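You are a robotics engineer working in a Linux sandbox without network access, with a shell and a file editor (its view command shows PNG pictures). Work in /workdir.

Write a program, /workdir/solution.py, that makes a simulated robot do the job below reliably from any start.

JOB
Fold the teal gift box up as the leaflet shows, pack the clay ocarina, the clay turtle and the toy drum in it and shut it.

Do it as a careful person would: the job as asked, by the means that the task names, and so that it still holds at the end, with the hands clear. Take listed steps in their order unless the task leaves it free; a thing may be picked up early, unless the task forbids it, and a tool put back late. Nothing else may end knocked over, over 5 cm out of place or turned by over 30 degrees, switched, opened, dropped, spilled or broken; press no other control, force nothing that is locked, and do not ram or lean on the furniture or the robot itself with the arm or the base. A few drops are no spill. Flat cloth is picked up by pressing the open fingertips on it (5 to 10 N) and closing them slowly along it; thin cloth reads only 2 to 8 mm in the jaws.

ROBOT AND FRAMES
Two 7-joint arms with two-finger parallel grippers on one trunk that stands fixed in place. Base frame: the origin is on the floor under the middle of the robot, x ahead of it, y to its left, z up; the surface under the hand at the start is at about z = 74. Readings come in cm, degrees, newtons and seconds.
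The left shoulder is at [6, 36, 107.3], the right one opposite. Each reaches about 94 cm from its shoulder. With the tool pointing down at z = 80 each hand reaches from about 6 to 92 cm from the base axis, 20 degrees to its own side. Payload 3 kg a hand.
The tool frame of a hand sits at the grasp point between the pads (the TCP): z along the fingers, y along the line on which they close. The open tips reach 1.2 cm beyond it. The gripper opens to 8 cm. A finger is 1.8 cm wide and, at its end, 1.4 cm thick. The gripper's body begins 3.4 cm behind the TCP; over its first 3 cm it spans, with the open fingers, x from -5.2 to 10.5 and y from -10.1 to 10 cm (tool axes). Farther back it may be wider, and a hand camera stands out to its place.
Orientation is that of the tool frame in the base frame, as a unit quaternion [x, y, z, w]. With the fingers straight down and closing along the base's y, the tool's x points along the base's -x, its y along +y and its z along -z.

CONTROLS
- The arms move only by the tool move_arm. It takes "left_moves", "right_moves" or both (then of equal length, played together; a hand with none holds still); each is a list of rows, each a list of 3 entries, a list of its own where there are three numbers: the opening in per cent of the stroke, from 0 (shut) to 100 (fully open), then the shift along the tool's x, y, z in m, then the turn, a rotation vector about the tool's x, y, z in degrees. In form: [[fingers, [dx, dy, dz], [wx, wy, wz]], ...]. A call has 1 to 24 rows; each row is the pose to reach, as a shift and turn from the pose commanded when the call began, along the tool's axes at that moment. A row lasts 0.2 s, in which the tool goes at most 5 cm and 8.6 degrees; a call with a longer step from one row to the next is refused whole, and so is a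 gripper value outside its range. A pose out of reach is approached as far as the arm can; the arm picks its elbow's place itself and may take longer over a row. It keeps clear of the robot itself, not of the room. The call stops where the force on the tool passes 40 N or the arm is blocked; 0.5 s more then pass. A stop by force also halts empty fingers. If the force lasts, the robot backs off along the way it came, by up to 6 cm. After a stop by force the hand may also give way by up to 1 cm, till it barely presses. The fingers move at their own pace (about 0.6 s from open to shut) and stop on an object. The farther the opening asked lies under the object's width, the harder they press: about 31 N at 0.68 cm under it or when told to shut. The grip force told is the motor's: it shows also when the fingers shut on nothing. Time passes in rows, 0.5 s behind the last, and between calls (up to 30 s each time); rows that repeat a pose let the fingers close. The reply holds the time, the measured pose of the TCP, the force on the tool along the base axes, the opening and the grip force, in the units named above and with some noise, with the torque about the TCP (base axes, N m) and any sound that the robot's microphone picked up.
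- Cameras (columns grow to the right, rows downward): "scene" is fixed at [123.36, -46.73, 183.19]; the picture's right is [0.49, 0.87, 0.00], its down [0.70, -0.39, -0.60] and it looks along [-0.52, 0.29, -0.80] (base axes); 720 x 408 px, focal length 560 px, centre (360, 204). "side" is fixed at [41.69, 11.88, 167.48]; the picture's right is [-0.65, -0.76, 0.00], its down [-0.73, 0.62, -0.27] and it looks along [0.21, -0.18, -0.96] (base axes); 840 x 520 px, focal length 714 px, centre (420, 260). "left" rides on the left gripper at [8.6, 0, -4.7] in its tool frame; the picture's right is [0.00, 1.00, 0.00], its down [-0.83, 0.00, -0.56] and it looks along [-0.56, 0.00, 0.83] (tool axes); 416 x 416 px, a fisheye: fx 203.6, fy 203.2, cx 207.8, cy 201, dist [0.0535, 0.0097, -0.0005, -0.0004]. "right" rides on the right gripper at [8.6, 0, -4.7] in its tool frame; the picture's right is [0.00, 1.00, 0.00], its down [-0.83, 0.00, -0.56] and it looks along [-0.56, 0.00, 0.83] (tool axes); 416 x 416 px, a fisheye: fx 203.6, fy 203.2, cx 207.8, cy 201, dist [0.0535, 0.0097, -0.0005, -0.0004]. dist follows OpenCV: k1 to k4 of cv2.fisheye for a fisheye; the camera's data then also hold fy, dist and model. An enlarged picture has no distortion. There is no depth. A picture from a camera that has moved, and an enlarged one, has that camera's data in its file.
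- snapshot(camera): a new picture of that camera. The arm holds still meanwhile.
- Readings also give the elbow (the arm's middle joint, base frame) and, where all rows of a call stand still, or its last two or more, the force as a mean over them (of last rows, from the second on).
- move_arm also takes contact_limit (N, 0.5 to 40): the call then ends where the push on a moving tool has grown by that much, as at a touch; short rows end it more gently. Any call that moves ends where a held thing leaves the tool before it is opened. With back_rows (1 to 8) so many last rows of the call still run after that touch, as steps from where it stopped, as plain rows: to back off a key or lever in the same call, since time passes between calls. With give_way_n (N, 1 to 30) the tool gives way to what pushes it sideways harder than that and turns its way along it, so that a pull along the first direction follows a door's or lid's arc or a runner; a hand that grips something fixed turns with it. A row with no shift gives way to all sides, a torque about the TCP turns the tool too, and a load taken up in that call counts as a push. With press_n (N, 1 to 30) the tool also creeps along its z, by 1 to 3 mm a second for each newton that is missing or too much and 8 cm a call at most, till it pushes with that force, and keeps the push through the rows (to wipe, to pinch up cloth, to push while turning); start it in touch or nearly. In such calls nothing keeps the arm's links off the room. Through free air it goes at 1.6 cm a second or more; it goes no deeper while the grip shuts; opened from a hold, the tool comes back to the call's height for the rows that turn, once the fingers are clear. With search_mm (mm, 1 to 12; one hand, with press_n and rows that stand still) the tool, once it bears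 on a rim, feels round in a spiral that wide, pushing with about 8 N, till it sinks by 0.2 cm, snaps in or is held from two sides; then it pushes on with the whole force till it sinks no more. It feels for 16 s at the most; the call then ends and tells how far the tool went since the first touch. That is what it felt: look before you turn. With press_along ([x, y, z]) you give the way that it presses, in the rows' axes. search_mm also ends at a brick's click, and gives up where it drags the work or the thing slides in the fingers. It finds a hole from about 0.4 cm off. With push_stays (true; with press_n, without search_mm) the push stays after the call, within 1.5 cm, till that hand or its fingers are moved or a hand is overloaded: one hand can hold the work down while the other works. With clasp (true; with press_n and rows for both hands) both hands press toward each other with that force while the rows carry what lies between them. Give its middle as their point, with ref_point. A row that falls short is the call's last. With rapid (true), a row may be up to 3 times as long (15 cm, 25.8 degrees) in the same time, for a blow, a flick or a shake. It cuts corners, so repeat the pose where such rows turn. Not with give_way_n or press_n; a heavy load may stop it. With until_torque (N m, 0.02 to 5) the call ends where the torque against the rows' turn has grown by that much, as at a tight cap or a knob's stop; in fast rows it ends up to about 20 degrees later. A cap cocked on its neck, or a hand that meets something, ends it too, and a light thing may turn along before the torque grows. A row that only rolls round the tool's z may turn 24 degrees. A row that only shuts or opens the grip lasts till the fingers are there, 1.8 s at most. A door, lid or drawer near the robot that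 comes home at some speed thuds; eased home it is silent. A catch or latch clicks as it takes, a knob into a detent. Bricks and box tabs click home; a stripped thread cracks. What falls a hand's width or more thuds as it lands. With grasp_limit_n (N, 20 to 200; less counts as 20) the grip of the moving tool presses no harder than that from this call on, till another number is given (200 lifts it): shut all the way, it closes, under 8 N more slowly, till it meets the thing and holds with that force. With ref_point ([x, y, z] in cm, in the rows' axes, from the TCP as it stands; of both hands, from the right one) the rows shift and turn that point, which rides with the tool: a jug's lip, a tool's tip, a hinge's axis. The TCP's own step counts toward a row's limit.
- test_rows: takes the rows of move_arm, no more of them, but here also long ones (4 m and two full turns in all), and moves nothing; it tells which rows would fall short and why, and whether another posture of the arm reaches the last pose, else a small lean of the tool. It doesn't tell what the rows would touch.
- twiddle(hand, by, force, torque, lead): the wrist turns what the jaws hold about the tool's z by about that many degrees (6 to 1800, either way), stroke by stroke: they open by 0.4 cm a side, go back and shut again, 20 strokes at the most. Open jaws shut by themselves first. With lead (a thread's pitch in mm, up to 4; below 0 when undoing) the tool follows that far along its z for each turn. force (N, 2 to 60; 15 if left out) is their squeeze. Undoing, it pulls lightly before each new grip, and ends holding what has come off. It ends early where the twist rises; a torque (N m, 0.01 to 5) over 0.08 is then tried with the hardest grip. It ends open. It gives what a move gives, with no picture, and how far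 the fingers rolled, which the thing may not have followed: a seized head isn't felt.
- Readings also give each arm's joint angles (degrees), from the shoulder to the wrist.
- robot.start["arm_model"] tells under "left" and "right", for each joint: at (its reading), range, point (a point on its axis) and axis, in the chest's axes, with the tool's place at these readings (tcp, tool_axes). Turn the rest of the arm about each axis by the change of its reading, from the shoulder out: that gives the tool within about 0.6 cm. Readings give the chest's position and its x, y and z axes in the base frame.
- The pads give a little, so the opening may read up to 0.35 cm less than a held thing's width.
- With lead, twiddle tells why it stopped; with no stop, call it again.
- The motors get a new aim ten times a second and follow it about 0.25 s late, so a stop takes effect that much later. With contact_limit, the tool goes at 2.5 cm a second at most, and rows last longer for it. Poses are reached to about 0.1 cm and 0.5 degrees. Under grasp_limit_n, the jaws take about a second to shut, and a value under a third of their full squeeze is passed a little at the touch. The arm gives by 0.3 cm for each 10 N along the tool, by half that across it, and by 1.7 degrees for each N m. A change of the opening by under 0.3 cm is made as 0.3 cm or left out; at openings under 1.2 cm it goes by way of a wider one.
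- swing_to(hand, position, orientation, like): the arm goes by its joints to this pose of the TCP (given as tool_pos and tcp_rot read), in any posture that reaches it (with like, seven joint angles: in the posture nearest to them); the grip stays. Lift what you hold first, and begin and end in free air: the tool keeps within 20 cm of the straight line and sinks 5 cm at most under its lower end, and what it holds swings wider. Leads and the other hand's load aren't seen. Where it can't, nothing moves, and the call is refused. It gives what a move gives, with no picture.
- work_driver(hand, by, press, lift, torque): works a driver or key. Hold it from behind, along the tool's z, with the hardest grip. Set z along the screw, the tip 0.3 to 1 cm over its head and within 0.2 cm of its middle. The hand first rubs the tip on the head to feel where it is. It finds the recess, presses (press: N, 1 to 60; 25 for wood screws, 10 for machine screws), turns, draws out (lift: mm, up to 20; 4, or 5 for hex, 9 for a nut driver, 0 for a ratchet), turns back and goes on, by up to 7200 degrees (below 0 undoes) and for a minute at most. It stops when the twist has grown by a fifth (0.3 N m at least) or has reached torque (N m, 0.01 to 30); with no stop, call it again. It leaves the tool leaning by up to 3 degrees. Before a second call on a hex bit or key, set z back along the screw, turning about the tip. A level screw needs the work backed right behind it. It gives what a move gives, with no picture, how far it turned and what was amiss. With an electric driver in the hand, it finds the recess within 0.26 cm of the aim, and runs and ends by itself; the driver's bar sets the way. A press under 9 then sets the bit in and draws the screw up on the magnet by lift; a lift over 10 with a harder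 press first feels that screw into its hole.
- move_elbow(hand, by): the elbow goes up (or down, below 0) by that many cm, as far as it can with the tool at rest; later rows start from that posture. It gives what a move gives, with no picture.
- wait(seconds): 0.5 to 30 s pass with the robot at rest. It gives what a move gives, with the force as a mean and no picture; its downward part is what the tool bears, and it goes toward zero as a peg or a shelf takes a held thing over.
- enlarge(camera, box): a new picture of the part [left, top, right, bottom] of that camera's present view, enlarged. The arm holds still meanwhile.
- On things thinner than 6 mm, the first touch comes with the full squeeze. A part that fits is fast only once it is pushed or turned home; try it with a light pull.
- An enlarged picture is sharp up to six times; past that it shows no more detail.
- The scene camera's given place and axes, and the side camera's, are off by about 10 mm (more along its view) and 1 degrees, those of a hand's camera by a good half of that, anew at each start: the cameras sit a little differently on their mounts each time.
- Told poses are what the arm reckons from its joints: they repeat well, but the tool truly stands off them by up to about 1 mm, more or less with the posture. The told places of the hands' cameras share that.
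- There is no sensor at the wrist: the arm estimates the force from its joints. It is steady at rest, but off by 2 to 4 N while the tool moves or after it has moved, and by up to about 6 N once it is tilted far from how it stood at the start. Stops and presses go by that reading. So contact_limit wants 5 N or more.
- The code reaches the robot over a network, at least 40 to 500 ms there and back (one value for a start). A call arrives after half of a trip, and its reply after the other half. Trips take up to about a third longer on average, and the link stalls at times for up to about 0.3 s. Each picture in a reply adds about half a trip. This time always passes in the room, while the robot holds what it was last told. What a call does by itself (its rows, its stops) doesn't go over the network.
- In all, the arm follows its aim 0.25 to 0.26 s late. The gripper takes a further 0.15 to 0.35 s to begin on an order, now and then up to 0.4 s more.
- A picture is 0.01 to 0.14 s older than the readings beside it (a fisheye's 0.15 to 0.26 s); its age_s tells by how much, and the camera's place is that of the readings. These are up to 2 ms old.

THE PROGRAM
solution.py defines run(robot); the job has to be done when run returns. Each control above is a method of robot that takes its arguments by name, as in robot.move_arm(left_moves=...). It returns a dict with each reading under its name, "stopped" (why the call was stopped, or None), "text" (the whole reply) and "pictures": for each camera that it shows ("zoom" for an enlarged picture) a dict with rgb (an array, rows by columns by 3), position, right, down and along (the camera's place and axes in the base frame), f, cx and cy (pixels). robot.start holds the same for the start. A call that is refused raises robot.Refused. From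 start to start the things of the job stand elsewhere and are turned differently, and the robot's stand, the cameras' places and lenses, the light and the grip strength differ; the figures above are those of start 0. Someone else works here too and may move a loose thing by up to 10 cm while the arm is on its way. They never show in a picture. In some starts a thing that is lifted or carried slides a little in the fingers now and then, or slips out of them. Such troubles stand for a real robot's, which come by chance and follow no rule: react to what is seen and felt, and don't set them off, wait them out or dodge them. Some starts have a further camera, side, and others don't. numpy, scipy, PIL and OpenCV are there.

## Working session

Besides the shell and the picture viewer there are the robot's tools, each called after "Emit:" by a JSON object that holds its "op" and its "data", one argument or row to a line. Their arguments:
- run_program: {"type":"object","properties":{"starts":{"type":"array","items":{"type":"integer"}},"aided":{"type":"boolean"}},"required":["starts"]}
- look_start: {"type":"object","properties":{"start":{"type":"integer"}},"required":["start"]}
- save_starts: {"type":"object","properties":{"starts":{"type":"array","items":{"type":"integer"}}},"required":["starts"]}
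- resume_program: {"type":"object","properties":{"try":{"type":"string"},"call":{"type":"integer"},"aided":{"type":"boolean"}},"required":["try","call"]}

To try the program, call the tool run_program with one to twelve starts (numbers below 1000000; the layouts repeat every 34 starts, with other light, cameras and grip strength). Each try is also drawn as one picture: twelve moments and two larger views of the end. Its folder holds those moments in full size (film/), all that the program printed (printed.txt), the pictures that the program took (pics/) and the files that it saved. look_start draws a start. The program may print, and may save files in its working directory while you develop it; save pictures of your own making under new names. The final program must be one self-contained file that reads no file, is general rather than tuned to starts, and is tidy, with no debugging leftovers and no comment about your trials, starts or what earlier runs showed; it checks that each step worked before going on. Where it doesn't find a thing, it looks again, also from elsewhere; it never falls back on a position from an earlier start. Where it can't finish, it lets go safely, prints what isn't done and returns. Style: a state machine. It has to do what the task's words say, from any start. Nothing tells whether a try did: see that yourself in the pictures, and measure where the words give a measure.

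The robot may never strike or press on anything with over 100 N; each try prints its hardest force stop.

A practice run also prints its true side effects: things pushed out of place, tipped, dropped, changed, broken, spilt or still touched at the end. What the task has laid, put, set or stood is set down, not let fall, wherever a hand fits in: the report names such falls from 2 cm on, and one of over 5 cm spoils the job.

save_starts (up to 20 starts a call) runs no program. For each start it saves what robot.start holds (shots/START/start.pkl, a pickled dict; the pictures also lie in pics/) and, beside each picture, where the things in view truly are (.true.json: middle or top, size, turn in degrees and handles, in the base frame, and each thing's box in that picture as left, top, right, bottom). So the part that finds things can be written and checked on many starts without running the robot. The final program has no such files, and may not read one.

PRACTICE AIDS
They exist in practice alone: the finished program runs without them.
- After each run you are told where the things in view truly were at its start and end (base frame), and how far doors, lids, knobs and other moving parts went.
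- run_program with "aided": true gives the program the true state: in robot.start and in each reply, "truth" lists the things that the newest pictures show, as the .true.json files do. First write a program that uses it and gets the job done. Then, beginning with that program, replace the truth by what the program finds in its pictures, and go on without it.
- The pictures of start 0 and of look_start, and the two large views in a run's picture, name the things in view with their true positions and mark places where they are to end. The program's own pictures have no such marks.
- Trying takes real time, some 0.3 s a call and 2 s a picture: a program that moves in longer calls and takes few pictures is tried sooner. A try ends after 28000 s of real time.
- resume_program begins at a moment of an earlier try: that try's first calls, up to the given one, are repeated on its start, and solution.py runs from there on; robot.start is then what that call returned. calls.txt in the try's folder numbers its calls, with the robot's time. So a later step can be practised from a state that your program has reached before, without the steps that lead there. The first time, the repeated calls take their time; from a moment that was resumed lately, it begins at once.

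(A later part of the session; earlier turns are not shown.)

```bash
cd /workdir && cat src/d_eyes.py && cat build.py ov.sh && ls dev && cat dev/hook.py 2>/dev/null | head -150
```

```text
# ---------------------------------------------------------------- pictures

def disc(radius):
    return cv2.getStructuringElement(cv2.MORPH_ELLIPSE, (2 * radius + 1,) * 2)


def morph(mask, operation, radius):
    return cv2.morphologyEx(mask.astype(np.uint8), operation, disc(radius)) > 0


def sample(image, pixels):
    return map_coordinates(image, pixels[:, ::-1].T, order=1, mode='nearest')


class View:
    """An undistorted picture of a hand's camera, sorted by colour."""

    def __init__(self, hand, picture, tool_axes):
        self.hand, self.tool_axes = hand, tool_axes
        self.told = vec(*picture['position']), np.c_[picture['right'], picture['down'], picture['along']]
        self.f, self.centre = picture['f'], vec(picture['cx'], picture['cy']) - 0.5
        self.rgb = cv2.GaussianBlur(picture['rgb'].astype(np.float32), (0, 0), 0.7)
        self.hue, self.saturation, self.value = cv2.split(cv2.cvtColor(self.rgb / 255, cv2.COLOR_RGB2HSV))
        red, green, blue = cv2.split(self.rgb)
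        tint = (green + blue) / 2 - red - 0.04 * green
        foreign = morph((self.saturation < 0.2) | (self.hue < 150) & (self.hue > 70) | (self.hue > 208)
                        & (self.hue < 260), cv2.MORPH_OPEN, 2)
        self.unknown = morph(foreign, cv2.MORPH_DILATE, 2)
        self.teal = morph((tint > 0) & ~foreign, cv2.MORPH_OPEN, 1)
        fine = (cv2.resize(tint, None, fx=3, fy=3) > 0).astype(np.uint8)
        fine &= cv2.resize(morph(self.teal, cv2.MORPH_DILATE, 1).astype(np.uint8), None, fx=3, fy=3)
        outside, inside = (cv2.distanceTransform(mask, cv2.DIST_L2, 5) for mask in (1 - fine, fine))
        self.gap = (outside - inside + fine - 0.5)[1::3, 1::3] / 3
        self.mount(np.zeros(6))

    def mount(self, error):
        """Corrects the told camera by a shift and a turn in the tool's axes."""
        place, axes = self.told
        self.eye = place + self.tool_axes @ error[:3]
        self.axes = Rotation.from_rotvec(self.tool_axes @ np.radians(error[3:])).as_matrix() @ axes

    def project(self, points):
        seen = (points - self.eye) @ self.axes
        return self.centre + self.f * seen[..., :2] / np.maximum(seen[..., 2:], 1)

    def floor(self, pixels, z):
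        """Where the rays through these pixels meet the level z."""
        rays = np.c_[(pixels - self.centre) / self.f, np.ones(len(pixels))] @ self.axes.T
        return self.eye + rays * (z - self.eye[2]) / np.minimum(rays[:, 2:], -0.05)

    def shows(self, pixels):
        return np.all((pixels > 2) & (pixels < vec(*self.hue.shape[::-1]) - 3), axis=-1)

    def silhouette(self, box):
        mask = np.zeros(self.hue.shape, np.uint8)
        for name, panel in PANELS.items():
            corners = self.project(box.face(name, panel.outline, self.eye))
            cv2.fillPoly(mask, [np.round(corners * 16).astype(np.int32)], 1, shift=4)
        return morph(mask, cv2.MORPH_CLOSE, 1)

    def skyline(self, box):
        """For each panel, the points of its rim that lie on the outline of the whole box."""
        filled = self.silhouette(box).astype(np.float32)
        depth = cv2.distanceTransform(filled.astype(np.uint8), cv2.DIST_L2, 3)
        picks = {}
        for name, (points, outward) in RIMS.items():
            pixels = self.project(box.face(name, points, self.eye))
            beyond = self.project(box.face(name, points + 0.5 * outward, self.eye))
            keep = (sample(depth, pixels) < 1.6) & (sample(depth, beyond) < sample(depth, pixels) + 0.2)
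            picks[name] = points[keep & self.shows(pixels) & (sample(self.unknown.astype(np.float32), pixels) < 0.5)]
        return picks

    def gaps(self, box, picks):
        """How many pixels each of those points lies off the teal outline."""
        return sample(self.gap, self.project(np.vstack([box.face(n, p, self.eye) for n, p in picks.items()])))


def misfit(views, box):
    """The share of the box's silhouettes that disagrees with the teal in the pictures."""
    wrong = area = 0
    for view in views:
        drawn = view.silhouette(box)
        _, labels = cv2.connectedComponents(view.teal.astype(np.uint8))
        teal = np.isin(labels, labels[drawn & view.teal])
        teal = morph(teal, cv2.MORPH_CLOSE, 2)
        wrong += np.sum((drawn & ~binary_fill_holes(teal) | teal & ~drawn) & ~view.unknown)
        area += np.sum(drawn & ~view.unknown)
    return wrong / max(area, 1)


def fit(views, build, start, spread, slacks):
    """Adjusts the numbers from which build makes the box till its outline lies on the teal one."""
    numbers = start
    for slack in slacks:
        box = build(numbers)
        picks = [view.skyline(box) for view in views]

        def residuals(values):
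            trial = build(values)
            gaps = np.concatenate([view.gaps(trial, pick) for view, pick in zip(views, picks)]) / slack
            return np.r_[np.sign(gaps) * np.sqrt(np.log1p(gaps ** 2)), (values - start) / spread]

        for _ in range(3):
            now = residuals(numbers)
            slopes = np.array([residuals(numbers + nudge) - now for nudge in np.diag(spread) / 100]).T * 100
            step = np.linalg.lstsq(slopes, -now, rcond=None)[0] * spread
            numbers = min((numbers + share * step for share in (0.0, 0.3, 1.0, 2.0)),
                          key=lambda values: np.sum(residuals(values) ** 2))
    return numbers


def fit_box(views, guess, loose, slacks=(8, 4, 2, 1)):
    """Fits the box's stand and the loose creases."""
    def build(values):
        return Box(*values[:3], {**guess.folds, **dict(zip(loose, values[3:]))})

    start = np.r_[guess.stand, [guess.folds[name] for name in loose]]
    return build(fit(views, build, start, np.r_[4, 4, 10, [20] * len(loose)], slacks))


def search_box(views, folds):
    """Finds the box, folded like that, anywhere on the table by the biggest teal patch of each view."""
    found = []
    flat = np.vstack([Box(0, 0, 90, folds).face(name, RIMS[name][0]) for name in PANELS])[:, :2]
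    behind = -(flat[:, 0].min() + flat[:, 0].max()) / 2
    for view in views:
        count, labels, stats, _ = cv2.connectedComponentsWithStats(view.teal.astype(np.uint8))
        if count < 2:
            continue
        pixels = np.argwhere(labels == 1 + np.argmax(stats[1:, cv2.CC_STAT_AREA]))[:, ::-1]
        (x, y), size, angle = cv2.minAreaRect(view.floor(pixels, TABLE + 1)[:, :2].astype(np.float32))
        for way in (angle + 90 * (size[0] < size[1]) + turn for turn in (0, 180)):
            found.append(fit_box(views, Box(*(vec(x, y) - behind * unit(way)), way - 90, folds), [], (16, 8, 4)))
    return found


def calibrate(views, box):
    """Fits the flat blank and the mounts of both cameras together."""
    def build(values):
        for view in views:
            view.mount(values[3:].reshape(2, 6)[HANDS.index(view.hand)])
        return Box(*values[:3], box.folds)

    spread = np.r_[4, 4, 10, np.tile([0.5, 0.5, 0.5, 0.6, 0.6, 0.6], 2)]
    numbers = fit(views, build, np.r_[box.stand, np.zeros(12)], spread, (6, 3, 1.5, 1, 1))
    return build(numbers), dict(zip(HANDS, numbers[3:].reshape(2, 6)))


# ---------------------------------------------------------------- toys and table

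Kind = namedtuple('Kind', 'hues level bulge sizes radius slot')
Toy = namedtuple('Toy', 'place heading')
KINDS = {
    'clay ocarina': Kind((208, 260), 1.2, 1.1, (2.55, 1.9), 2.7, (-3.4, 1.6)),
    'clay turtle': Kind((70, 150), 1.2, 1.0, (2.15, 1.8), 3.3, (2.9, 1.6)),
    'toy drum': Kind(None, 2.2, 0.0, (2.05, 2.05), 2.1, (-0.6, -2.9)),
}


def sightings(view, kind, floor):
    """The patches that look like that toy standing on this floor, each with how far off its size is."""
    def coloured(hues):
        return (view.hue > hues[0]) & (view.hue < hues[1]) & (view.saturation > 0.15)

    if kind.hues:
        mask = coloured(kind.hues)
    else:
        mask = (view.saturation < 0.31) & (view.value > 0.75 * np.median(view.value[view.saturation > 0.35]))
        mask &= ~np.any([coloured(other.hues) for other in KINDS.values() if other.hues], axis=0)
    mask = morph(morph(morph(mask, cv2.MORPH_OPEN, 1), cv2.MORPH_CLOSE, 2), cv2.MORPH_OPEN, 3)
    for contour in cv2.findContours(mask.astype(np.uint8), cv2.RETR_EXTERNAL, cv2.CHAIN_APPROX_NONE)[0]:
        hull = cv2.convexHull(contour)
        pixels = hull[:, 0].astype(float)
        if not view.shows(pixels).all() or cv2.contourArea(contour) < 0.8 * cv2.contourArea(hull):
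            continue
        m = cv2.moments(view.floor(pixels, floor + kind.level)[:, :2].astype(np.float32))
        if m['m00'] < 4:
            continue
        place = vec(m['m10'] / m['m00'], m['m01'] / m['m00'], floor)
        slant = (place - view.eye)[:2] / (view.eye[2] - floor - kind.level) * kind.bulge
        squares, ways = np.linalg.eigh(4 * vec((m['mu20'], m['mu11']), (m['mu11'], m['mu02'])) / m['m00']
                                       - np.outer(slant, slant))
        off = np.abs(np.sqrt(np.abs(squares[::-1])) - kind.sizes).max()
        if off < 0.6:
            yield off + np.linalg.norm(place - view.eye) / 100, Toy(place, np.degrees(np.arctan2(*ways[::-1, 1])))


class Desk:
    """The clear part of the table: its near and right edges, and what stands round it."""

    CELL = 0.5
    GRID = np.dstack(np.meshgrid(np.arange(10, 110, CELL), np.arange(-55, 55, CELL), [TABLE], indexing='ij'))

    def __init__(self, views, box):
        shape = self.GRID.shape[:2]
        clear, votes = np.zeros(shape, bool), np.zeros(shape)
        for view in views:
            drawn = view.silhouette(box)
            round_it = morph(drawn, cv2.MORPH_DILATE, 14) & ~drawn & (view.saturation > 0.3)
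            like = ((np.abs(view.hue - np.median(view.hue[round_it])) < 6)
                    & (view.saturation > 0.6 * np.median(view.saturation[round_it])))
            pixels = view.project(self.GRID.reshape(-1, 3))
            wood, card, shown = ((view.shows(pixels) & (sample(mask.astype(np.float32), pixels) > 0.5)).reshape(shape)
                                 for mask in (morph(like, cv2.MORPH_OPEN, 3), drawn, ~drawn & ~view.unknown))
            clear |= wood | card
            votes += 2 * wood - 1.0 * shown
        row, column = self.cell(box.origin)
        first_row = np.argmin(np.cumsum(votes[:row, column:column + 40].sum(axis=1))) + 1
        first_column = np.argmin(np.cumsum(votes[first_row:row + 30, :column].sum(axis=0))) + 1
        self.near, self.right = self.GRID[first_row, first_column, :2]
        clear[:first_row] = clear[:, :first_column] = False
        _, labels = cv2.connectedComponents(morph(morph(clear, cv2.MORPH_CLOSE, 1), cv2.MORPH_OPEN, 2).astype(np.uint8))
        self.clear = morph(labels == labels[row, column], cv2.MORPH_CLOSE, 8)
        border = morph(self.clear, cv2.MORPH_DILATE, 1) & ~self.clear
        border[:first_row + 6] = border[:, :first_column + 6] = False
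        feet = self.GRID[border][::3]
        self.obstacles = np.vstack([feet + vec(0, LEAFLET_LEAN * z, z) for z in (1, 5, 9, 13, 17)])

    def cell(self, place):
        index = np.round((place[:2] - self.GRID[0, 0, :2]) / self.CELL).astype(int)
        return tuple(np.clip(index, 0, vec(*self.GRID.shape[:2]).astype(int) - 1))

    def holds(self, place):
        return self.clear[self.cell(place)]


def find_toy(views, kind, desk, box):
    """The best sighting of that toy on the table or on the card, or None."""
    seen = [found for view in views for found in sightings(view, kind, TABLE) if desk.holds(found[1].place)]
    if not seen:
        return None
    toy = min(seen, key=lambda found: found[0])[1]
    if np.all(np.abs(box.local(toy.place)[:2]) < (SIDE_AT, END_AT)):
        seen = [found for view in views for found in sightings(view, kind, TABLE + 2 * SKIN)
                if np.linalg.norm(found[1].place - toy.place) < 2]
    return min(seen, key=lambda found: found[0])[1] if seen else toy


#!/usr/bin/env python3
"""build.py final | dev [truth] [stop=STATE] [trouble=N] [ck=RUNDIR:CALL[:STOP],...] [fine=f,g] [x=file]"""
import sys,glob,base64,re
src=''.join(open(f).read() for f in sorted(glob.glob('/workdir/src/*.py')))
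a=sys.argv[1:]; kv=dict(x.split('=') for x in a if '=' in x)
if a[0]=='dev':
    res=[]
    for ck in kv['ck'].split(',') if 'ck' in kv else []:
        d,c0,*stop=ck.split(':')
        t=float(re.search(r'STATE .* call %s t(\d+)'%c0,open('/workdir/runs/%s/log.txt'%d).read()).group(1))
        res.append((t,int(c0),stop[0].replace('_',' ') if stop else None,base64.b64encode(open('/workdir/runs/%s/ck%03d.pkl'%(d,int(c0)),'rb').read()).decode()))
    src+='\n\nUSE_TRUTH=%r; STOP_AT=%r; MAX_TROUBLE=%s; FINE=%r; RESUME=%r\n'%('truth' in a,kv.get('stop','').replace('_',' '),kv.get('trouble',0),kv.get('fine','').split(',') if 'fine' in kv else None,res)+open('/workdir/dev/hook.py').read()
if 'x' in kv: src+='\n'+open('/workdir/'+kv['x']).read()
compile(src,'solution.py','exec'); open('/workdir/solution.py','w').write(src); print(len(src.splitlines()),'lines')
#!/bin/bash
# ov.sh RUNPREFIX : short overview of each start
for r in /workdir/runs/$1_*; do echo "== $(basename $r): $(grep -E '^STATE' $r/log.txt | awk '{n=$2; if($3!="call") n=$2 substr($3,1,1); printf "%s%s ", substr(n,1,2) substr(n,length(n),1), ":" $(NF-1)}')"; grep -E '^##|Traceback|Error' $r/log.txt | cut -c1-150; grep END $r/log.txt; done
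desks.pkl
e1.py
e2.py
e3.py
e4.py
e5.py
e6.py
e7.py
e8.py
ears.py
f1.py
f10.py
f11.py
f12.py
f13.py
f14.py
f15.py
f16.py
f17.py
f2.py
f3.py
f4.py
f5.py
f6.py
f7.py
f8.py
f9.py
fk.py
hook.py
lib0.py
lib1.py
load.py
m.py
mkdesk.py
p1.py
probe.py
rect.py
s1.py
sub.py
tops.py
v1.py
v10.py
v11.py
v2.py
v3.py
v9.py
x1.py
x2.py
x3.py
x4.py
x5.py
x6.py
x7.py
x8.py


# ======== development hook (not part of the final program)
import pickle, base64, traceback, time
np.set_printoptions(precision=2, suppress=True, linewidth=200)
LOG=open('log.txt','w',buffering=1)
_print=print
def log(*a): LOG.write(' '.join(str(x) for x in a)+'\n')
def print(*a): log('##',*a); _print(*a)
SHORT={n:''.join(w[0] for w in n.split()) for n in CREASES}; SHORT.update({'lid':'l','flap':'f'})
class Spy:
    def __init__(s,robot):
        s.r=robot; s.start=robot.start; s.Refused=robot.Refused; s.T={}; s.fresh=set(); s.n=0; s.job=None; s.take(robot.start); s.time=robot.start.get('time_s',0)
    def take(s,r):
        for t in r.get('truth',[]): s.T[t['name']]=t; s.fresh.add(t['name'])
        s.time=r.get('time_s',getattr(s,'time',0)); return r
    def folds(s,only=None):
        b=s.T.get('teal gift box'); out={}
        if not b: return out
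        for n,t in s.T.items():
            if 'now' in t and n.startswith('teal gift box ') and (only is None or n in only):
                k=n[14:].replace('lid wing','wing').replace('lid flap','flap')
                if b['yaw']>0: k=k.replace('left','L').replace('right','left').replace('L','right')
                out[k]=t['now']
        return out
    def enlarge(s,**k): s.n+=1; return s.take(s.r.enlarge(**k))
    def swing_to(s,**k):
        s.n+=1; a=s.job.arms.reply[k['hand']+'_joint angles']; r=s.take(s.r.swing_to(**k)); log('  %d t%.0f swing'%(s.n,s.time),k['hand'],a,r[k['hand']+'_joint angles'],r['stopped'] or ''); return r
    def test_rows(s,**k): s.n+=1; return s.r.test_rows(**k)
    def wait(s,**k): s.n+=1; return s.take(s.r.wait(**k))
    def move_arm(s,**k):
        s.n+=1; before=s.folds(); r=s.take(s.r.move_arm(**k)); j=s.job; o=''
        who=[f.name for f in traceback.extract_stack()[:-1] if f.name not in ('go','move','_send','run','<module>','state','<genexpr>')][-2:]
        for h in HANDS:
            if h+'_moves' in k or np.linalg.norm(r[h+'_contact_force'])>30:
                F=j.box or Frame(0,0); R=Rotation.from_quat(r[h+'_tcp_rot']).as_matrix()
                o+=' %s(%.2f %.2f %.2f|%.0f %.0f %.0f|%.1f)'%(h[0].upper(),*F.local(vec(*r[h+'_tool_pos'])+TIP*R[:,2]),*vec(*r[h+'_contact_force'])@F.axes,r[h+'_opening'])
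        b=s.T.get('teal gift box')
        if b and j.box:
            p=j.box.local(b['centre'])
            if abs(p[:2]).max()>0.25 or b.get('tilt'): o+=' box %.1f %.1f t%s'%(*p[:2],b.get('tilt'))
        o+=' '+' '.join('%s=%.0f'%(SHORT[n],a) for n,a in s.folds().items() if abs(a-before.get(n,0))>2)
        ex=[l for l in r['text'].split('\n') if l.strip() and not l.startswith(('time_s','left_','right_','chest','left joints','right joints','stops so far'))]
        if 'out of reach' in r['text'] or 'leant' in r['text']: o+=' q %s %s'%(r['left_joint angles'],r['right_joint angles'])
        ex=[l[:150] for l in ex if 'as much' not in l and 'press_n' not in k or l.startswith('heard')]
        if r['stopped'] and ('blocked' in r['stopped'] or 'passed its' in r['stopped']): log('FULL',repr(r['text']))
        log('  %d t%.0f'%(s.n,s.time),'/'.join(who)+('*' if r['stopped'] else ''),o,*ex)
        return r
def run(robot):
    spy=Spy(robot); job=Job(spy); spy.job=job; state0='survey'; looks=[]
    stop_at=STOP_AT; globals()['JOB']=job
    if RESUME and spy.time>5:
        _,spy.n,stop,data=min(RESUME,key=lambda r:abs(r[0]-spy.time)); stop_at=stop or STOP_AT
        st=pickle.loads(base64.b64decode(data)); state0=st['state']; job.mounts=st['mounts']; job.loose=st['loose']; job.box=Box(*st['stand'],st['folds'])
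        job.toys={n:Toy(*t) for n,t in st['toys'].items()}; job.desk=Desk.__new__(Desk); job.desk.__dict__.update(st['desk']); job.arms.clicks=st['clicks']; job.arms.upset=st.get('upset',False)
    view0=job.view
    def view(hand,part=WIDE):
        r=spy.enlarge(camera=hand,box=part); p=r['pictures']['zoom']; v=View(hand,p,job.arms.measured(hand).axes); v.mount(job.mounts[hand])
        v.raw=dict(hand=hand,picture=p,axes=v.tool_axes,mount=job.mounts[hand],n=spy.n)
        if part!=WIDE or job.desk is None: pickle.dump(dict(v.raw,truth=dict(spy.T)),open('view%03d.pkl'%spy.n,'wb'))
        return v
    job.view=view
    match0=job.match
    def match(views):
        t=time.process_time(); b=match0(views); tb=spy.T.get('teal gift box'); tf=spy.folds()
        pickle.dump(dict(views=[v.raw for v in views],stand=job.box.stand,folds=job.box.folds,expected=job.expected,loose=job.loose,truth=dict(spy.T),true_folds=tf),open('look%03d.pkl'%spy.n,'wb'))
        o='LOOK %d (%.1f %.1f %.1f) mis %.3f cpu %.1f'%(spy.n,*b.stand,misfit(views,b),time.process_time()-t)
        if tb: o+=' err %.2f %.2f %.1f'%(*b.local(tb['centre'])[:2],(b.stand[2]-tb['yaw']+180)%360-180)
        log(o,' '.join('%s=%.0f%s'%(SHORT[n],b.folds[n],'/%.0f'%tf[n] if n in tf else '') for n in job.loose))
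        if USE_TRUTH and tb:
            good=np.abs(b.local(tb['centre'])[:2]).max()<0.35 and abs((b.stand[2]-tb['yaw']+180)%360-180)<1.3
            return Box(*(b.stand if good else (*tb['centre'][:2],tb['yaw'])),{**b.folds,**tf})
        return b
    job.match=match
    send0=job.arms._send
    def send(rows,o):
        r=send0(rows,o)
        for h,p in rows.items():
            a=job.arms.aim[h]; off=np.linalg.norm(a.place-p[-1].place); t=np.degrees(Rotation.from_matrix(a.axes.T@p[-1].axes).magnitude())
            if not o and (off>0.25 or t>0.5): log('     resync',h,'%.2f %.1f'%(off,t))
        return r
    job.arms._send=send
    see0=job.see_toys
    def see(views):
        out=see0(views); log('TOYS',*['%s%s(%.1f %.1f)%s'%(n[-7:].split()[-1][:3],'' if n in out else '?',*job.box.local(t.place)[:2],'e%.1f'%np.linalg.norm(t.place[:2]-spy.T[n]['centre'][:2]) if n in spy.T else '') for n,t in job.toys.items()]); return out
    job.see_toys=see
    def wrap(name):
        fn=getattr(job,name.replace(' ','_'))
        def state():
            log('STATE',name,'call',spy.n,'t%.0f'%spy.time)
            if job.desk: pickle.dump(dict(state=name,mounts=job.mounts,loose=job.loose,stand=job.box.stand,folds=job.box.folds,toys={n:tuple(t) for n,t in job.toys.items()},desk=job.desk.__dict__,clicks=job.arms.clicks),open('ck%03d.pkl'%spy.n,'wb'))
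            nxt=fn()
            if name=='survey': log('DESK',job.desk.near,job.desk.right,job.box.stand,job.mounts,spy.T.get('teal gift box'))
            return 'done' if nxt==stop_at else nxt
        setattr(job,name.replace(' ','_'),state)
    for name in VISITS: wrap(name)
    if FINE:
        move0=job.arms.move
        def move(ways,step=4.5,turn=8.0,**o):
            if o or not any(f.name in FINE for f in traceback.extract_stack()[-3:]): return move0(ways,step,turn,**o)
            rows=job.arms._rows(ways,step,turn,job.arms.aim); n=len(next(iter(rows.values())))
            for i in range(0,n,3): job.arms._send({h:p[i:i+3] for h,p in rows.items()},o)
            return False
        job.arms.move=move
    if MAX_TROUBLE:
        go0=job.let_go; count=[0]
        def let_go():
            go0(); count[0]+=1
            if count[0]>=MAX_TROUBLE:
                try: job.look()
                except Failed: pass
                raise StopIteration
        job.let_go=let_go
    try: job.run(state0)
    except StopIteration: log('STOPPED')
    except Exception: log(traceback.format_exc()); raise
    log('END t%.0f'%spy.time,' '.join('%s=%.0f'%(SHORT[n],a) for n,a in spy.folds().items()))
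```

```bash
cd /workdir; cut -c1-170 runs/065_start68/log.txt | grep -v -E "views_from|rise/|swing|resync|^FULL|TOYS" | sed -n '1,400p' | grep -n -E "STATE|LOOK|Trouble" | head -60
```

```text
1:STATE survey call 0 t0
3:STATE place call 13 t16
9:LOOK 22 (46.7 -9.9 270.0) mis 0.017 cpu 0.1 err -0.20 0.16 0.0 
10:STATE sides call 22 t36
30:LOOK 45 (46.8 -9.9 269.8) mis 0.036 cpu 0.3 err -0.21 0.20 -0.2 ls=-0/0 rs=79/81
31:STATE sides call 45 t84
38:## Trouble with sides: something lies in the way of the left hand
41:LOOK 58 (46.9 -9.9 269.8) mis 0.034 cpu 0.2 err -0.23 0.14 -0.2 ls=0/0 rs=78/81
42:STATE sides call 58 t109
48:LOOK 67 (48.1 -12.7 269.7) mis 0.031 cpu 0.1 err -0.20 0.12 -0.3 ls=0/0 rs=75/78
49:STATE sides call 67 t129
72:LOOK 93 (48.2 -12.8 269.7) mis 0.056 cpu 0.2 err -0.24 0.10 -0.3 ls=84/82 rs=76/78
73:STATE sides call 93 t182
74:STATE ears call 93 t182
89:LOOK 112 (48.2 -12.5 270.5) mis 0.040 cpu 0.3 err -0.16 0.18 0.5 ls=84/82 rs=73/72 lbe=-16/-17 lfe=-18/-17 rbe=91/86 rfe=84/84
90:STATE ears call 112 t228
105:LOOK 130 (48.1 -12.4 270.9) mis 0.027 cpu 0.3 err -0.11 0.13 -0.1 ls=77/73 rs=83/82 lbe=87/84 lfe=83/84 rbe=91/86 rfe=84/84
106:STATE ears call 130 t273
107:STATE front wall call 130 t273
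125:LOOK 152 (48.2 -12.5 270.5) mis 0.027 cpu 0.3 err -0.21 0.19 0.5 ls=77/73 rs=82/82 fw=1/1 wt=11/11 iw=6/3
126:STATE front wall call 152 t321
135:LOOK 165 (48.3 -12.6 270.3) mis 0.028 cpu 0.3 err -0.14 0.13 0.3 ls=78/73 rs=82/82 fw=3/1 wt=30/38 iw=9/4
136:STATE front wall call 165 t352
147:LOOK 179 (48.4 -12.6 269.8) mis 0.028 cpu 0.3 err -0.16 0.14 -0.2 ls=78/73 rs=82/81 fw=38/38 wt=35/36 iw=2/3
148:STATE front wall call 179 t389
149:STATE inner wall call 179 t389
170:LOOK 203 (48.2 -11.5 268.9) mis 0.029 cpu 0.3 err -0.22 0.12 -0.1 ls=93/88 rs=92/92 fw=91/90 wt=80/72 iw=90/106
171:STATE inner wall call 203 t445
172:STATE tabs call 203 t445
182:LOOK 216 (48.2 -11.4 269.1) mis 0.030 cpu 0.3 err -0.25 0.10 0.1 ls=94/89 rs=91/91 fw=90/90 wt=83/84 iw=90/95
183:STATE tabs call 216 t470
184:STATE back wall call 216 t470
190:LOOK 225 (44.4 -8.9 270.4) mis 0.033 cpu 0.1 err -0.19 0.09 0.4 bw=-0/-0 l=1/0 f=-1/0 lw=-0/0 rw=-0/0
191:STATE back wall call 225 t489
212:LOOK 251 (44.3 -8.7 269.8) mis 0.030 cpu 0.2 err -0.27 0.15 -0.2 bw=-1/-0 l=1/0 f=46/48 lw=1/0 rw=0/0
213:STATE back wall call 251 t536
226:LOOK 268 (44.2 -8.6 269.4) mis 0.032 cpu 0.2 err -0.18 0.11 0.4 bw=0/-0 l=35/36 f=44/41 lw=1/0 rw=-1/0
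227:STATE back wall call 268 t584
228:STATE wings call 268 t584
250:LOOK 297 (43.5 -8.1 265.0) mis 0.034 cpu 0.3 err -0.21 0.14 0.0 bw=0/-0 l=25/26 f=43/41 lw=87/88 rw=0/0
251:STATE wings call 297 t646
274:LOOK 326 (43.5 -8.3 266.2) mis 0.039 cpu 0.3 err -0.23 0.21 0.2 bw=1/-1 l=19/22 f=42/41 lw=89/88 rw=90/89
275:STATE wings call 326 t706
276:STATE pack call 326 t706
288:LOOK 343 (43.5 -8.3 266.3) mis 0.045 cpu 0.1 err -0.17 0.22 0.3 bw=2/-0 l=20/22 f=42/41 lw=89/88 rw=90/89
289:STATE pack call 343 t741
300:LOOK 358 (43.5 -8.3 266.3) mis 0.043 cpu 0.1 err -0.22 0.17 0.3 bw=0/-0 l=21/22 f=42/41 lw=89/88 rw=89/89
301:STATE pack call 358 t767
314:LOOK 376 (43.6 -8.3 266.3) mis 0.047 cpu 0.1 err -0.22 0.14 0.3 bw=1/0 l=21/22 f=42/41 lw=89/88 rw=90/89
315:STATE pack call 376 t805
316:STATE shut call 376 t805
334:## Trouble with shut: the right hand fell short of its pose
337:LOOK 401 (37.8 -9.8 254.3) mis 0.044 cpu 0.3 err -0.25 0.31 0.3 bw=2/-0 l=19/21 f=37/38 lw=87/85 rw=91/89
338:LOOK 406 (37.8 -9.8 254.5) mis 0.046 cpu 0.1 err -0.20 0.28 0.5 bw=2/-0 l=19/21 f=40/38 lw=88/85 rw=90/89
339:STATE shut call 406 t875
345:LOOK 415 (45.6 -7.3 270.0) mis 0.047 cpu 0.1 err -0.16 0.20 0.0 bw=1/-0 l=21/22 f=39/38 lw=87/85 rw=90/89
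346:STATE shut call 415 t895
365:LOOK 439 (40.0 -9.1 257.6) mis 0.048 cpu 0.2 err -0.23 0.25 0.6 bw=1/-0 l=19/21 f=38/39 lw=87/84 rw=90/89
366:LOOK 444 (40.0 -9.2 257.7) mis 0.047 cpu 0.1 err -0.18 0.25 0.7 bw=2/-0 l=18/21 f=40/39 lw=88/84 rw=90/89
367:STATE shut call 444 t963
```

```bash
cd /workdir && cut -c1-190 runs/065_start68/log.txt | grep -v -E "views_from|rise/|swing|resync|^FULL|TOYS" | sed -n '149,230p'; ls runs/065_start68 runs/065_start68/film; ls start0/pics
```

```text
STATE inner wall call 179 t389
  180 t392 tuck_front/send  L(3.00 -18.07 14.29|0 2 0|4.6) 
  181 t396 hold_ears/send  R(-0.13 6.80 6.76|1 -3 1|8.0) 
  182 t398 touch/send*  R(-0.14 6.91 6.33|1 -1 1|8.0) 
  183 t403 press/send  R(0.12 6.97 4.75|3 -2 13|4.9) box 1.2 -0.1 t0 rbe=93 rs=91 rfe=87 lbe=80 ls=92 lfe=88
  184 t404 press/send  R(0.14 6.97 4.72|4 -2 16|4.9) box 1.2 -0.1 t0 
  185 t406 tuck_front/send  L(3.03 -18.11 7.34|-0 -0 1|4.6) box 1.2 -0.1 t1 
  186 t411 tuck_front/send  L(3.00 -6.56 5.90|-0 -3 2|4.5) box 1.2 -0.1 t0 fw=90 wt=71 iw=14
  187 t415 tuck_front/send  L(3.01 -6.35 1.45|0 3 4|4.3) box 1.2 -0.1 t0 wt=98 lbe=66 iw=52
  188 t419 seat_tabs/send  L(2.98 -6.80 1.33|-0 1 2|2.3) box 1.0 -0.6 t0 rbe=88 wt=92 iw=69
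  189 t420 grip/send  L(2.98 -6.82 1.33|-0 0 2|2.2) box 1.0 -0.6 t0 iw=71
  190 t423 seat_tabs/send  L(3.02 -7.06 1.41|0 -4 4|1.5) box 1.0 -0.5 t0 wt=73 iw=98
  191 t424 grip/send  L(3.02 -7.06 1.41|0 -4 4|1.5) box 1.0 -0.5 t0 
  192 t427 seat_tabs/send  L(3.07 -6.93 1.26|0 -2 1|0.9) box 1.0 -0.1 t0 rbe=98 wt=70 iw=110
  193 t428 grip/send  L(3.06 -6.93 1.26|-0 -2 1|0.9) box 1.0 -0.1 t0 
  194 t430 seat_tabs/send  L(3.03 -6.92 1.26|0 -3 1|0.9) box 1.0 -0.1 t0 
  195 t431 touch/send*  L(3.02 -6.92 1.25|-1 1 -0|0.9) box 1.0 -0.1 t0 
  196 t433 press/send  L(2.96 -6.88 0.91|4 -6 22|1.0) box 1.0 0.0 t0 
  197 t435 press/send  L(2.97 -6.86 0.89|2 -7 17|2.0) box 1.0 0.0 t0 iw=106
  198 t438 tuck_front/send  L(3.09 -12.50 11.39|-1 0 -1|4.6) box 0.9 0.0 t0 
  199 t440 tuck_front/send  R(-0.13 6.81 6.74|2 -2 -2|5.0) box 0.9 -0.1 t0 rbe=87
LOOK 203 (48.2 -11.5 268.9) mis 0.029 cpu 0.3 err -0.22 0.12 -0.1 ls=93/88 rs=92/92 fw=91/90 wt=80/72 iw=90/106
STATE inner wall call 203 t445
STATE tabs call 203 t445
  204 t449 reseat_tabs/send  L(2.93 -6.85 5.92|-2 0 1|4.2) 
  205 t451 reseat_tabs/send  L(2.94 -6.87 1.24|-0 1 2|4.2) 
  206 t455 seat_tabs/send  L(2.94 -6.87 1.24|-0 1 2|1.8) 
  207 t456 grip/send  L(2.94 -6.87 1.25|-1 1 2|0.9) 
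  208 t458 seat_tabs/send  L(2.94 -6.87 1.24|-0 1 2|0.9) 
  209 t460 touch/send*  L(2.94 -6.87 1.23|0 0 2|0.9) 
  210 t461 press/send  L(2.89 -6.79 0.82|5 -3 20|0.9) wt=81 iw=100 heard: click, click
  211 t464 press/send  L(2.87 -6.66 0.78|1 -0 16|2.0) wt=83 iw=96
  212 t467 reseat_tabs/send  L(3.11 -7.01 11.32|-1 -0 -1|4.3) 
LOOK 216 (48.2 -11.4 269.1) mis 0.030 cpu 0.3 err -0.25 0.10 0.1 ls=94/89 rs=91/91 fw=90/90 wt=83/84 iw=90/95
STATE tabs call 216 t470
STATE back wall call 216 t470
  217 t473 stand_aside/send  L(47.45 -0.95 34.95|-1 -0 0|8.0) box -0.3 0.1 t0 
  218 t478 slide/send  R(-7.62 0.08 3.10|0 -2 0|3.5) box -0.3 0.1 t0 
  219 t480 grip/send  R(-7.64 0.08 3.11|0 -2 0|0.3) 
  220 t482 slide/send  R(-5.32 -3.58 3.12|0 1 -1|0.3) box 2.3 -3.7 t0 
  221 t484 slide/send  R(-5.33 -3.57 3.12|0 1 -1|3.0) box 2.3 -3.7 t0 
LOOK 225 (44.4 -8.9 270.4) mis 0.033 cpu 0.1 err -0.19 0.09 0.4 bw=-0/-0 l=1/0 f=-1/0 lw=-0/0 rw=-0/0
STATE back wall call 225 t489
  227 t495 hold_lid/send  L(5.24 16.92 1.39|1 -0 1|4.0) 
  228 t496 hold/send  L(5.23 16.95 1.32|-1 1 1|4.0) 
  229 t497 touch/send*  L(5.28 17.03 0.53|0 0 2|4.0) 
  230 t499 press/send  L(5.27 17.06 0.48|5 -5 23|4.0) 
  231 t503 bend_flap/send  R(-4.27 32.58 3.98|-1 -1 1|0.0) 
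  232 t504 lift_edge/send  R(-4.13 32.14 1.53|-1 -1 2|0.0) 
  233 t506 touch/send  R(-4.45 31.94 0.35|0 -1 1|0.0) 
  234 t509 touch/send*  R(-4.40 31.96 0.01|0 0 2|0.0) 
  235 t510 lift_edge/send  R(-4.43 31.82 0.01|1 -0 1|0.0) 
  236 t512 touch/send*  R(-4.44 31.32 0.04|-1 -0 0|0.0) 
  237 t513 lift_edge/send  R(-4.47 31.28 0.12|-1 5 -0|0.0) 
  238 t514 lift_edge/send  R(-4.51 31.24 0.14|-2 7 0|0.0) 
  239 t515 lift_edge/send  R(-4.55 31.19 0.15|-3 9 0|0.0) 
  240 t519 lift_edge/send  R(-4.54 29.87 2.84|-2 5 1|0.0) f=46
  241 t520 lift_edge/send  R(-4.37 32.28 1.94|1 -2 1|0.0) f=19
  242 t522 push_over/send  R(-4.43 30.98 0.31|0 1 0|0.0) 
  243 t526 push_over/send  R(-4.37 26.64 3.16|1 2 0|0.0) f=97
  244 t527 push_over/send  R(-4.44 29.65 1.81|0 -1 1|0.0) f=48
  245 t530 bend_flap/send  R(-13.44 32.52 14.02|-0 -1 -0|0.0) 
  246 t531 release_lid/send  L(5.16 15.65 8.76|-0 0 -1|4.0) 
LOOK 251 (44.3 -8.7 269.8) mis 0.030 cpu 0.2 err -0.27 0.15 -0.2 bw=-1/-0 l=1/0 f=46/48 lw=1/0 rw=0/0
STATE back wall call 251 t536
  252 t541 hold_tray/send  L(12.28 -3.47 15.98|1 1 -0|8.0) box -0.3 0.1 t0 
  253 t543 hold/send  L(12.27 -3.46 6.09|0 0 2|8.0) box -0.3 0.1 t0 
  254 t544 touch/send*  L(12.30 -3.40 5.45|-0 -0 2|8.0) box -0.3 0.1 t0 
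  255 t546 press/send  L(12.22 -3.41 5.26|2 1 13|7.9) box -0.3 0.1 t0 
  256 t553 raise_back/send  R(-2.86 26.17 1.80|-1 0 2|4.5) box -0.3 0.1 t0 f=53
  257 t555 raise_back/send  R(-2.89 25.78 1.72|1 2 -0|1.0) box -0.3 0.1 t0 f=82
  258 t557 grip/send  R(-2.95 25.68 1.78|-1 2 -1|0.3) box -0.3 0.1 t0 f=90
  259 t562 raise_back/send  R(-3.00 17.99 16.33|-0 0 -3|0.3) box -0.5 0.3 t5 l=49 ls=89 f=40
  260 t567 raise_back/send  R(-3.04 4.78 20.07|-0 3 -2|0.3) box -0.8 0.8 t18 l=93 f=-17
  261 t573 raise_back/send  R(-2.91 23.37 8.52|-0 -1 1|0.3) box -0.5 0.4 t1 l=31 f=90
  262 t575 raise_back/send  R(-2.93 23.50 11.00|-1 -1 -0|7.0) box -0.5 0.3 t1 l=37 f=41
  263 t576 raise_back/send  R(-2.95 23.48 17.93|1 1 -0|7.0) box -0.5 0.3 t0 
LOOK 268 (44.2 -8.6 269.4) mis 0.032 cpu 0.2 err -0.18 0.11 0.4 bw=0/-0 l=35/36 f=44/41 lw=1/0 rw=-1/0
STATE back wall call 268 t584
STATE wings call 268 t584
  271 t592 hold_lid/send  R(-4.76 19.57 1.54|-0 -1 0|4.0) box -0.2 0.3 t9 l=19
  272 t593 hold/send  R(-4.73 19.64 1.23|1 -2 -0|4.0) box -0.1 0.5 t12 
runs/065_start68:
calls.txt
ck013.pkl
ck022.pkl
ck045.pkl
ck058.pkl
ck067.pkl
ck093.pkl
ck112.pkl
ck130.pkl
ck152.pkl
ck165.pkl
ck179.pkl
ck203.pkl
ck216.pkl
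ck225.pkl
ck251.pkl
ck268.pkl
ck297.pkl
ck326.pkl
ck343.pkl
ck358.pkl
ck376.pkl
ck406.pkl
ck415.pkl
ck444.pkl
ck453.pkl
film
film.png
log.txt
look022.pkl
look045.pkl
look058.pkl
look067.pkl
look093.pkl
look112.pkl
look130.pkl
look152.pkl
look165.pkl
look179.pkl
look203.pkl
look216.pkl
look225.pkl
look251.pkl
look268.pkl
look297.pkl
look326.pkl
look343.pkl
look358.pkl
look376.pkl
look401.pkl
look406.pkl
look415.pkl
look439.pkl
look444.pkl
look453.pkl
look477.pkl
look481.pkl
pics
printed.txt
solution.py
view004.pkl
view005.pkl
view008.pkl
view009.pkl
view012.pkl
view013.pkl
view329.pkl
view346.pkl
view362.pkl

runs/065_start68/film:
00_0s.png
01_37s.png
02_74s.png
03_109s.png
04_160s.png
05_233s.png
06_372s.png
07_515s.png
08_673s.png
09_794s.png
10_931s.png
11_1056s.png
000_left.json
000_left.png
000_right.json
000_right.png
000_scene.json
000_scene.png
000_side.json
000_side.png
```

```bash
cd /workdir && cat dev/ears.py; cat dev/load.py; cat dev/sub.py; cat dev/v11.py
```

```text
import pickle,re,glob,sys
for r in sorted(sum((glob.glob('/workdir/runs/%s_*'%a) for a in sys.argv[1:]),[])):
    L=open(r+'/log.txt').read().split('\n'); idx=[i for i,l in enumerate(L) if 'raise_back' in l]
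    if not idx: continue
    looks=[int(l.split()[1]) for l in L[:idx[0]] if l.startswith('LOOK')]
    if not looks: continue
    d=pickle.load(open(r+'/look%03d.pkl'%looks[-1],'rb')); f=d['true_folds']
    out=' | '.join(re.sub(r'.*\) ','',L[i]) for i in idx[2:4])
    print(r[-11:],'yaw %.0f'%d['stand'][2],' '.join('%.1f'%f.get(k,-1) for k in ('left side','right side','left back ear','right back ear')),out)
import glob
def load(parts='abcde'):
    g={}
    exec(compile(''.join(open(f).read() for f in sorted(glob.glob('/workdir/src/[%s]_*.py'%parts))),'src','exec'),g)
    return g
def sub(path, old, new):
    s=open(path).read(); assert s.count(old)==1,(path,s.count(old),old[:70]); open(path,'w').write(s.replace(old,new))
def cut(path, start, end, new):
    s=open(path).read(); a=s.index(start); b=s.index(end,a+1); open(path,'w').write(s[:a]+new+s[b:])
A,B,C,D,E,F,G=['/workdir/src/'+n+'.py' for n in 'a_head b_arms c_box d_eyes e_plan f_steps g_job'.split()]; H='/workdir/dev/hook.py'
# overlay of a saved look: python dev/v11.py RUN/lookNNN.pkl
from v1 import *
d=pickle.load(open('/workdir/runs/'+sys.argv[1],'rb')); V=[]; ims=[]
for r in d['views']:
    v=View(r['hand'],r['picture'],r['axes']); v.mount(r['mount']); V.append(v)
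g=Box(*d['stand'],d['folds'])
extra=eval(sys.argv[2]) if len(sys.argv)>2 else {}
b=fit_box(V,g.refolded(extra),d['loose']); print(b.stand,{k:round(b.folds[k]) for k in d['loose']},misfit(V,b))
for v,r in zip(V,d['views']):
    im=r['picture']['rgb'].copy(); m=np.zeros_like(im); s=v.silhouette(b)
    m[v.teal]=(0,160,160); m[v.unknown]=(90,90,90); m[s&~v.teal&~v.unknown]=(255,0,0); m[~s&v.teal&~v.unknown]=(255,255,0)
    ims.append(np.hstack([im,m]))
cv2.imwrite('/workdir/v/o.png',np.vstack(ims)[:,:,::-1])
```

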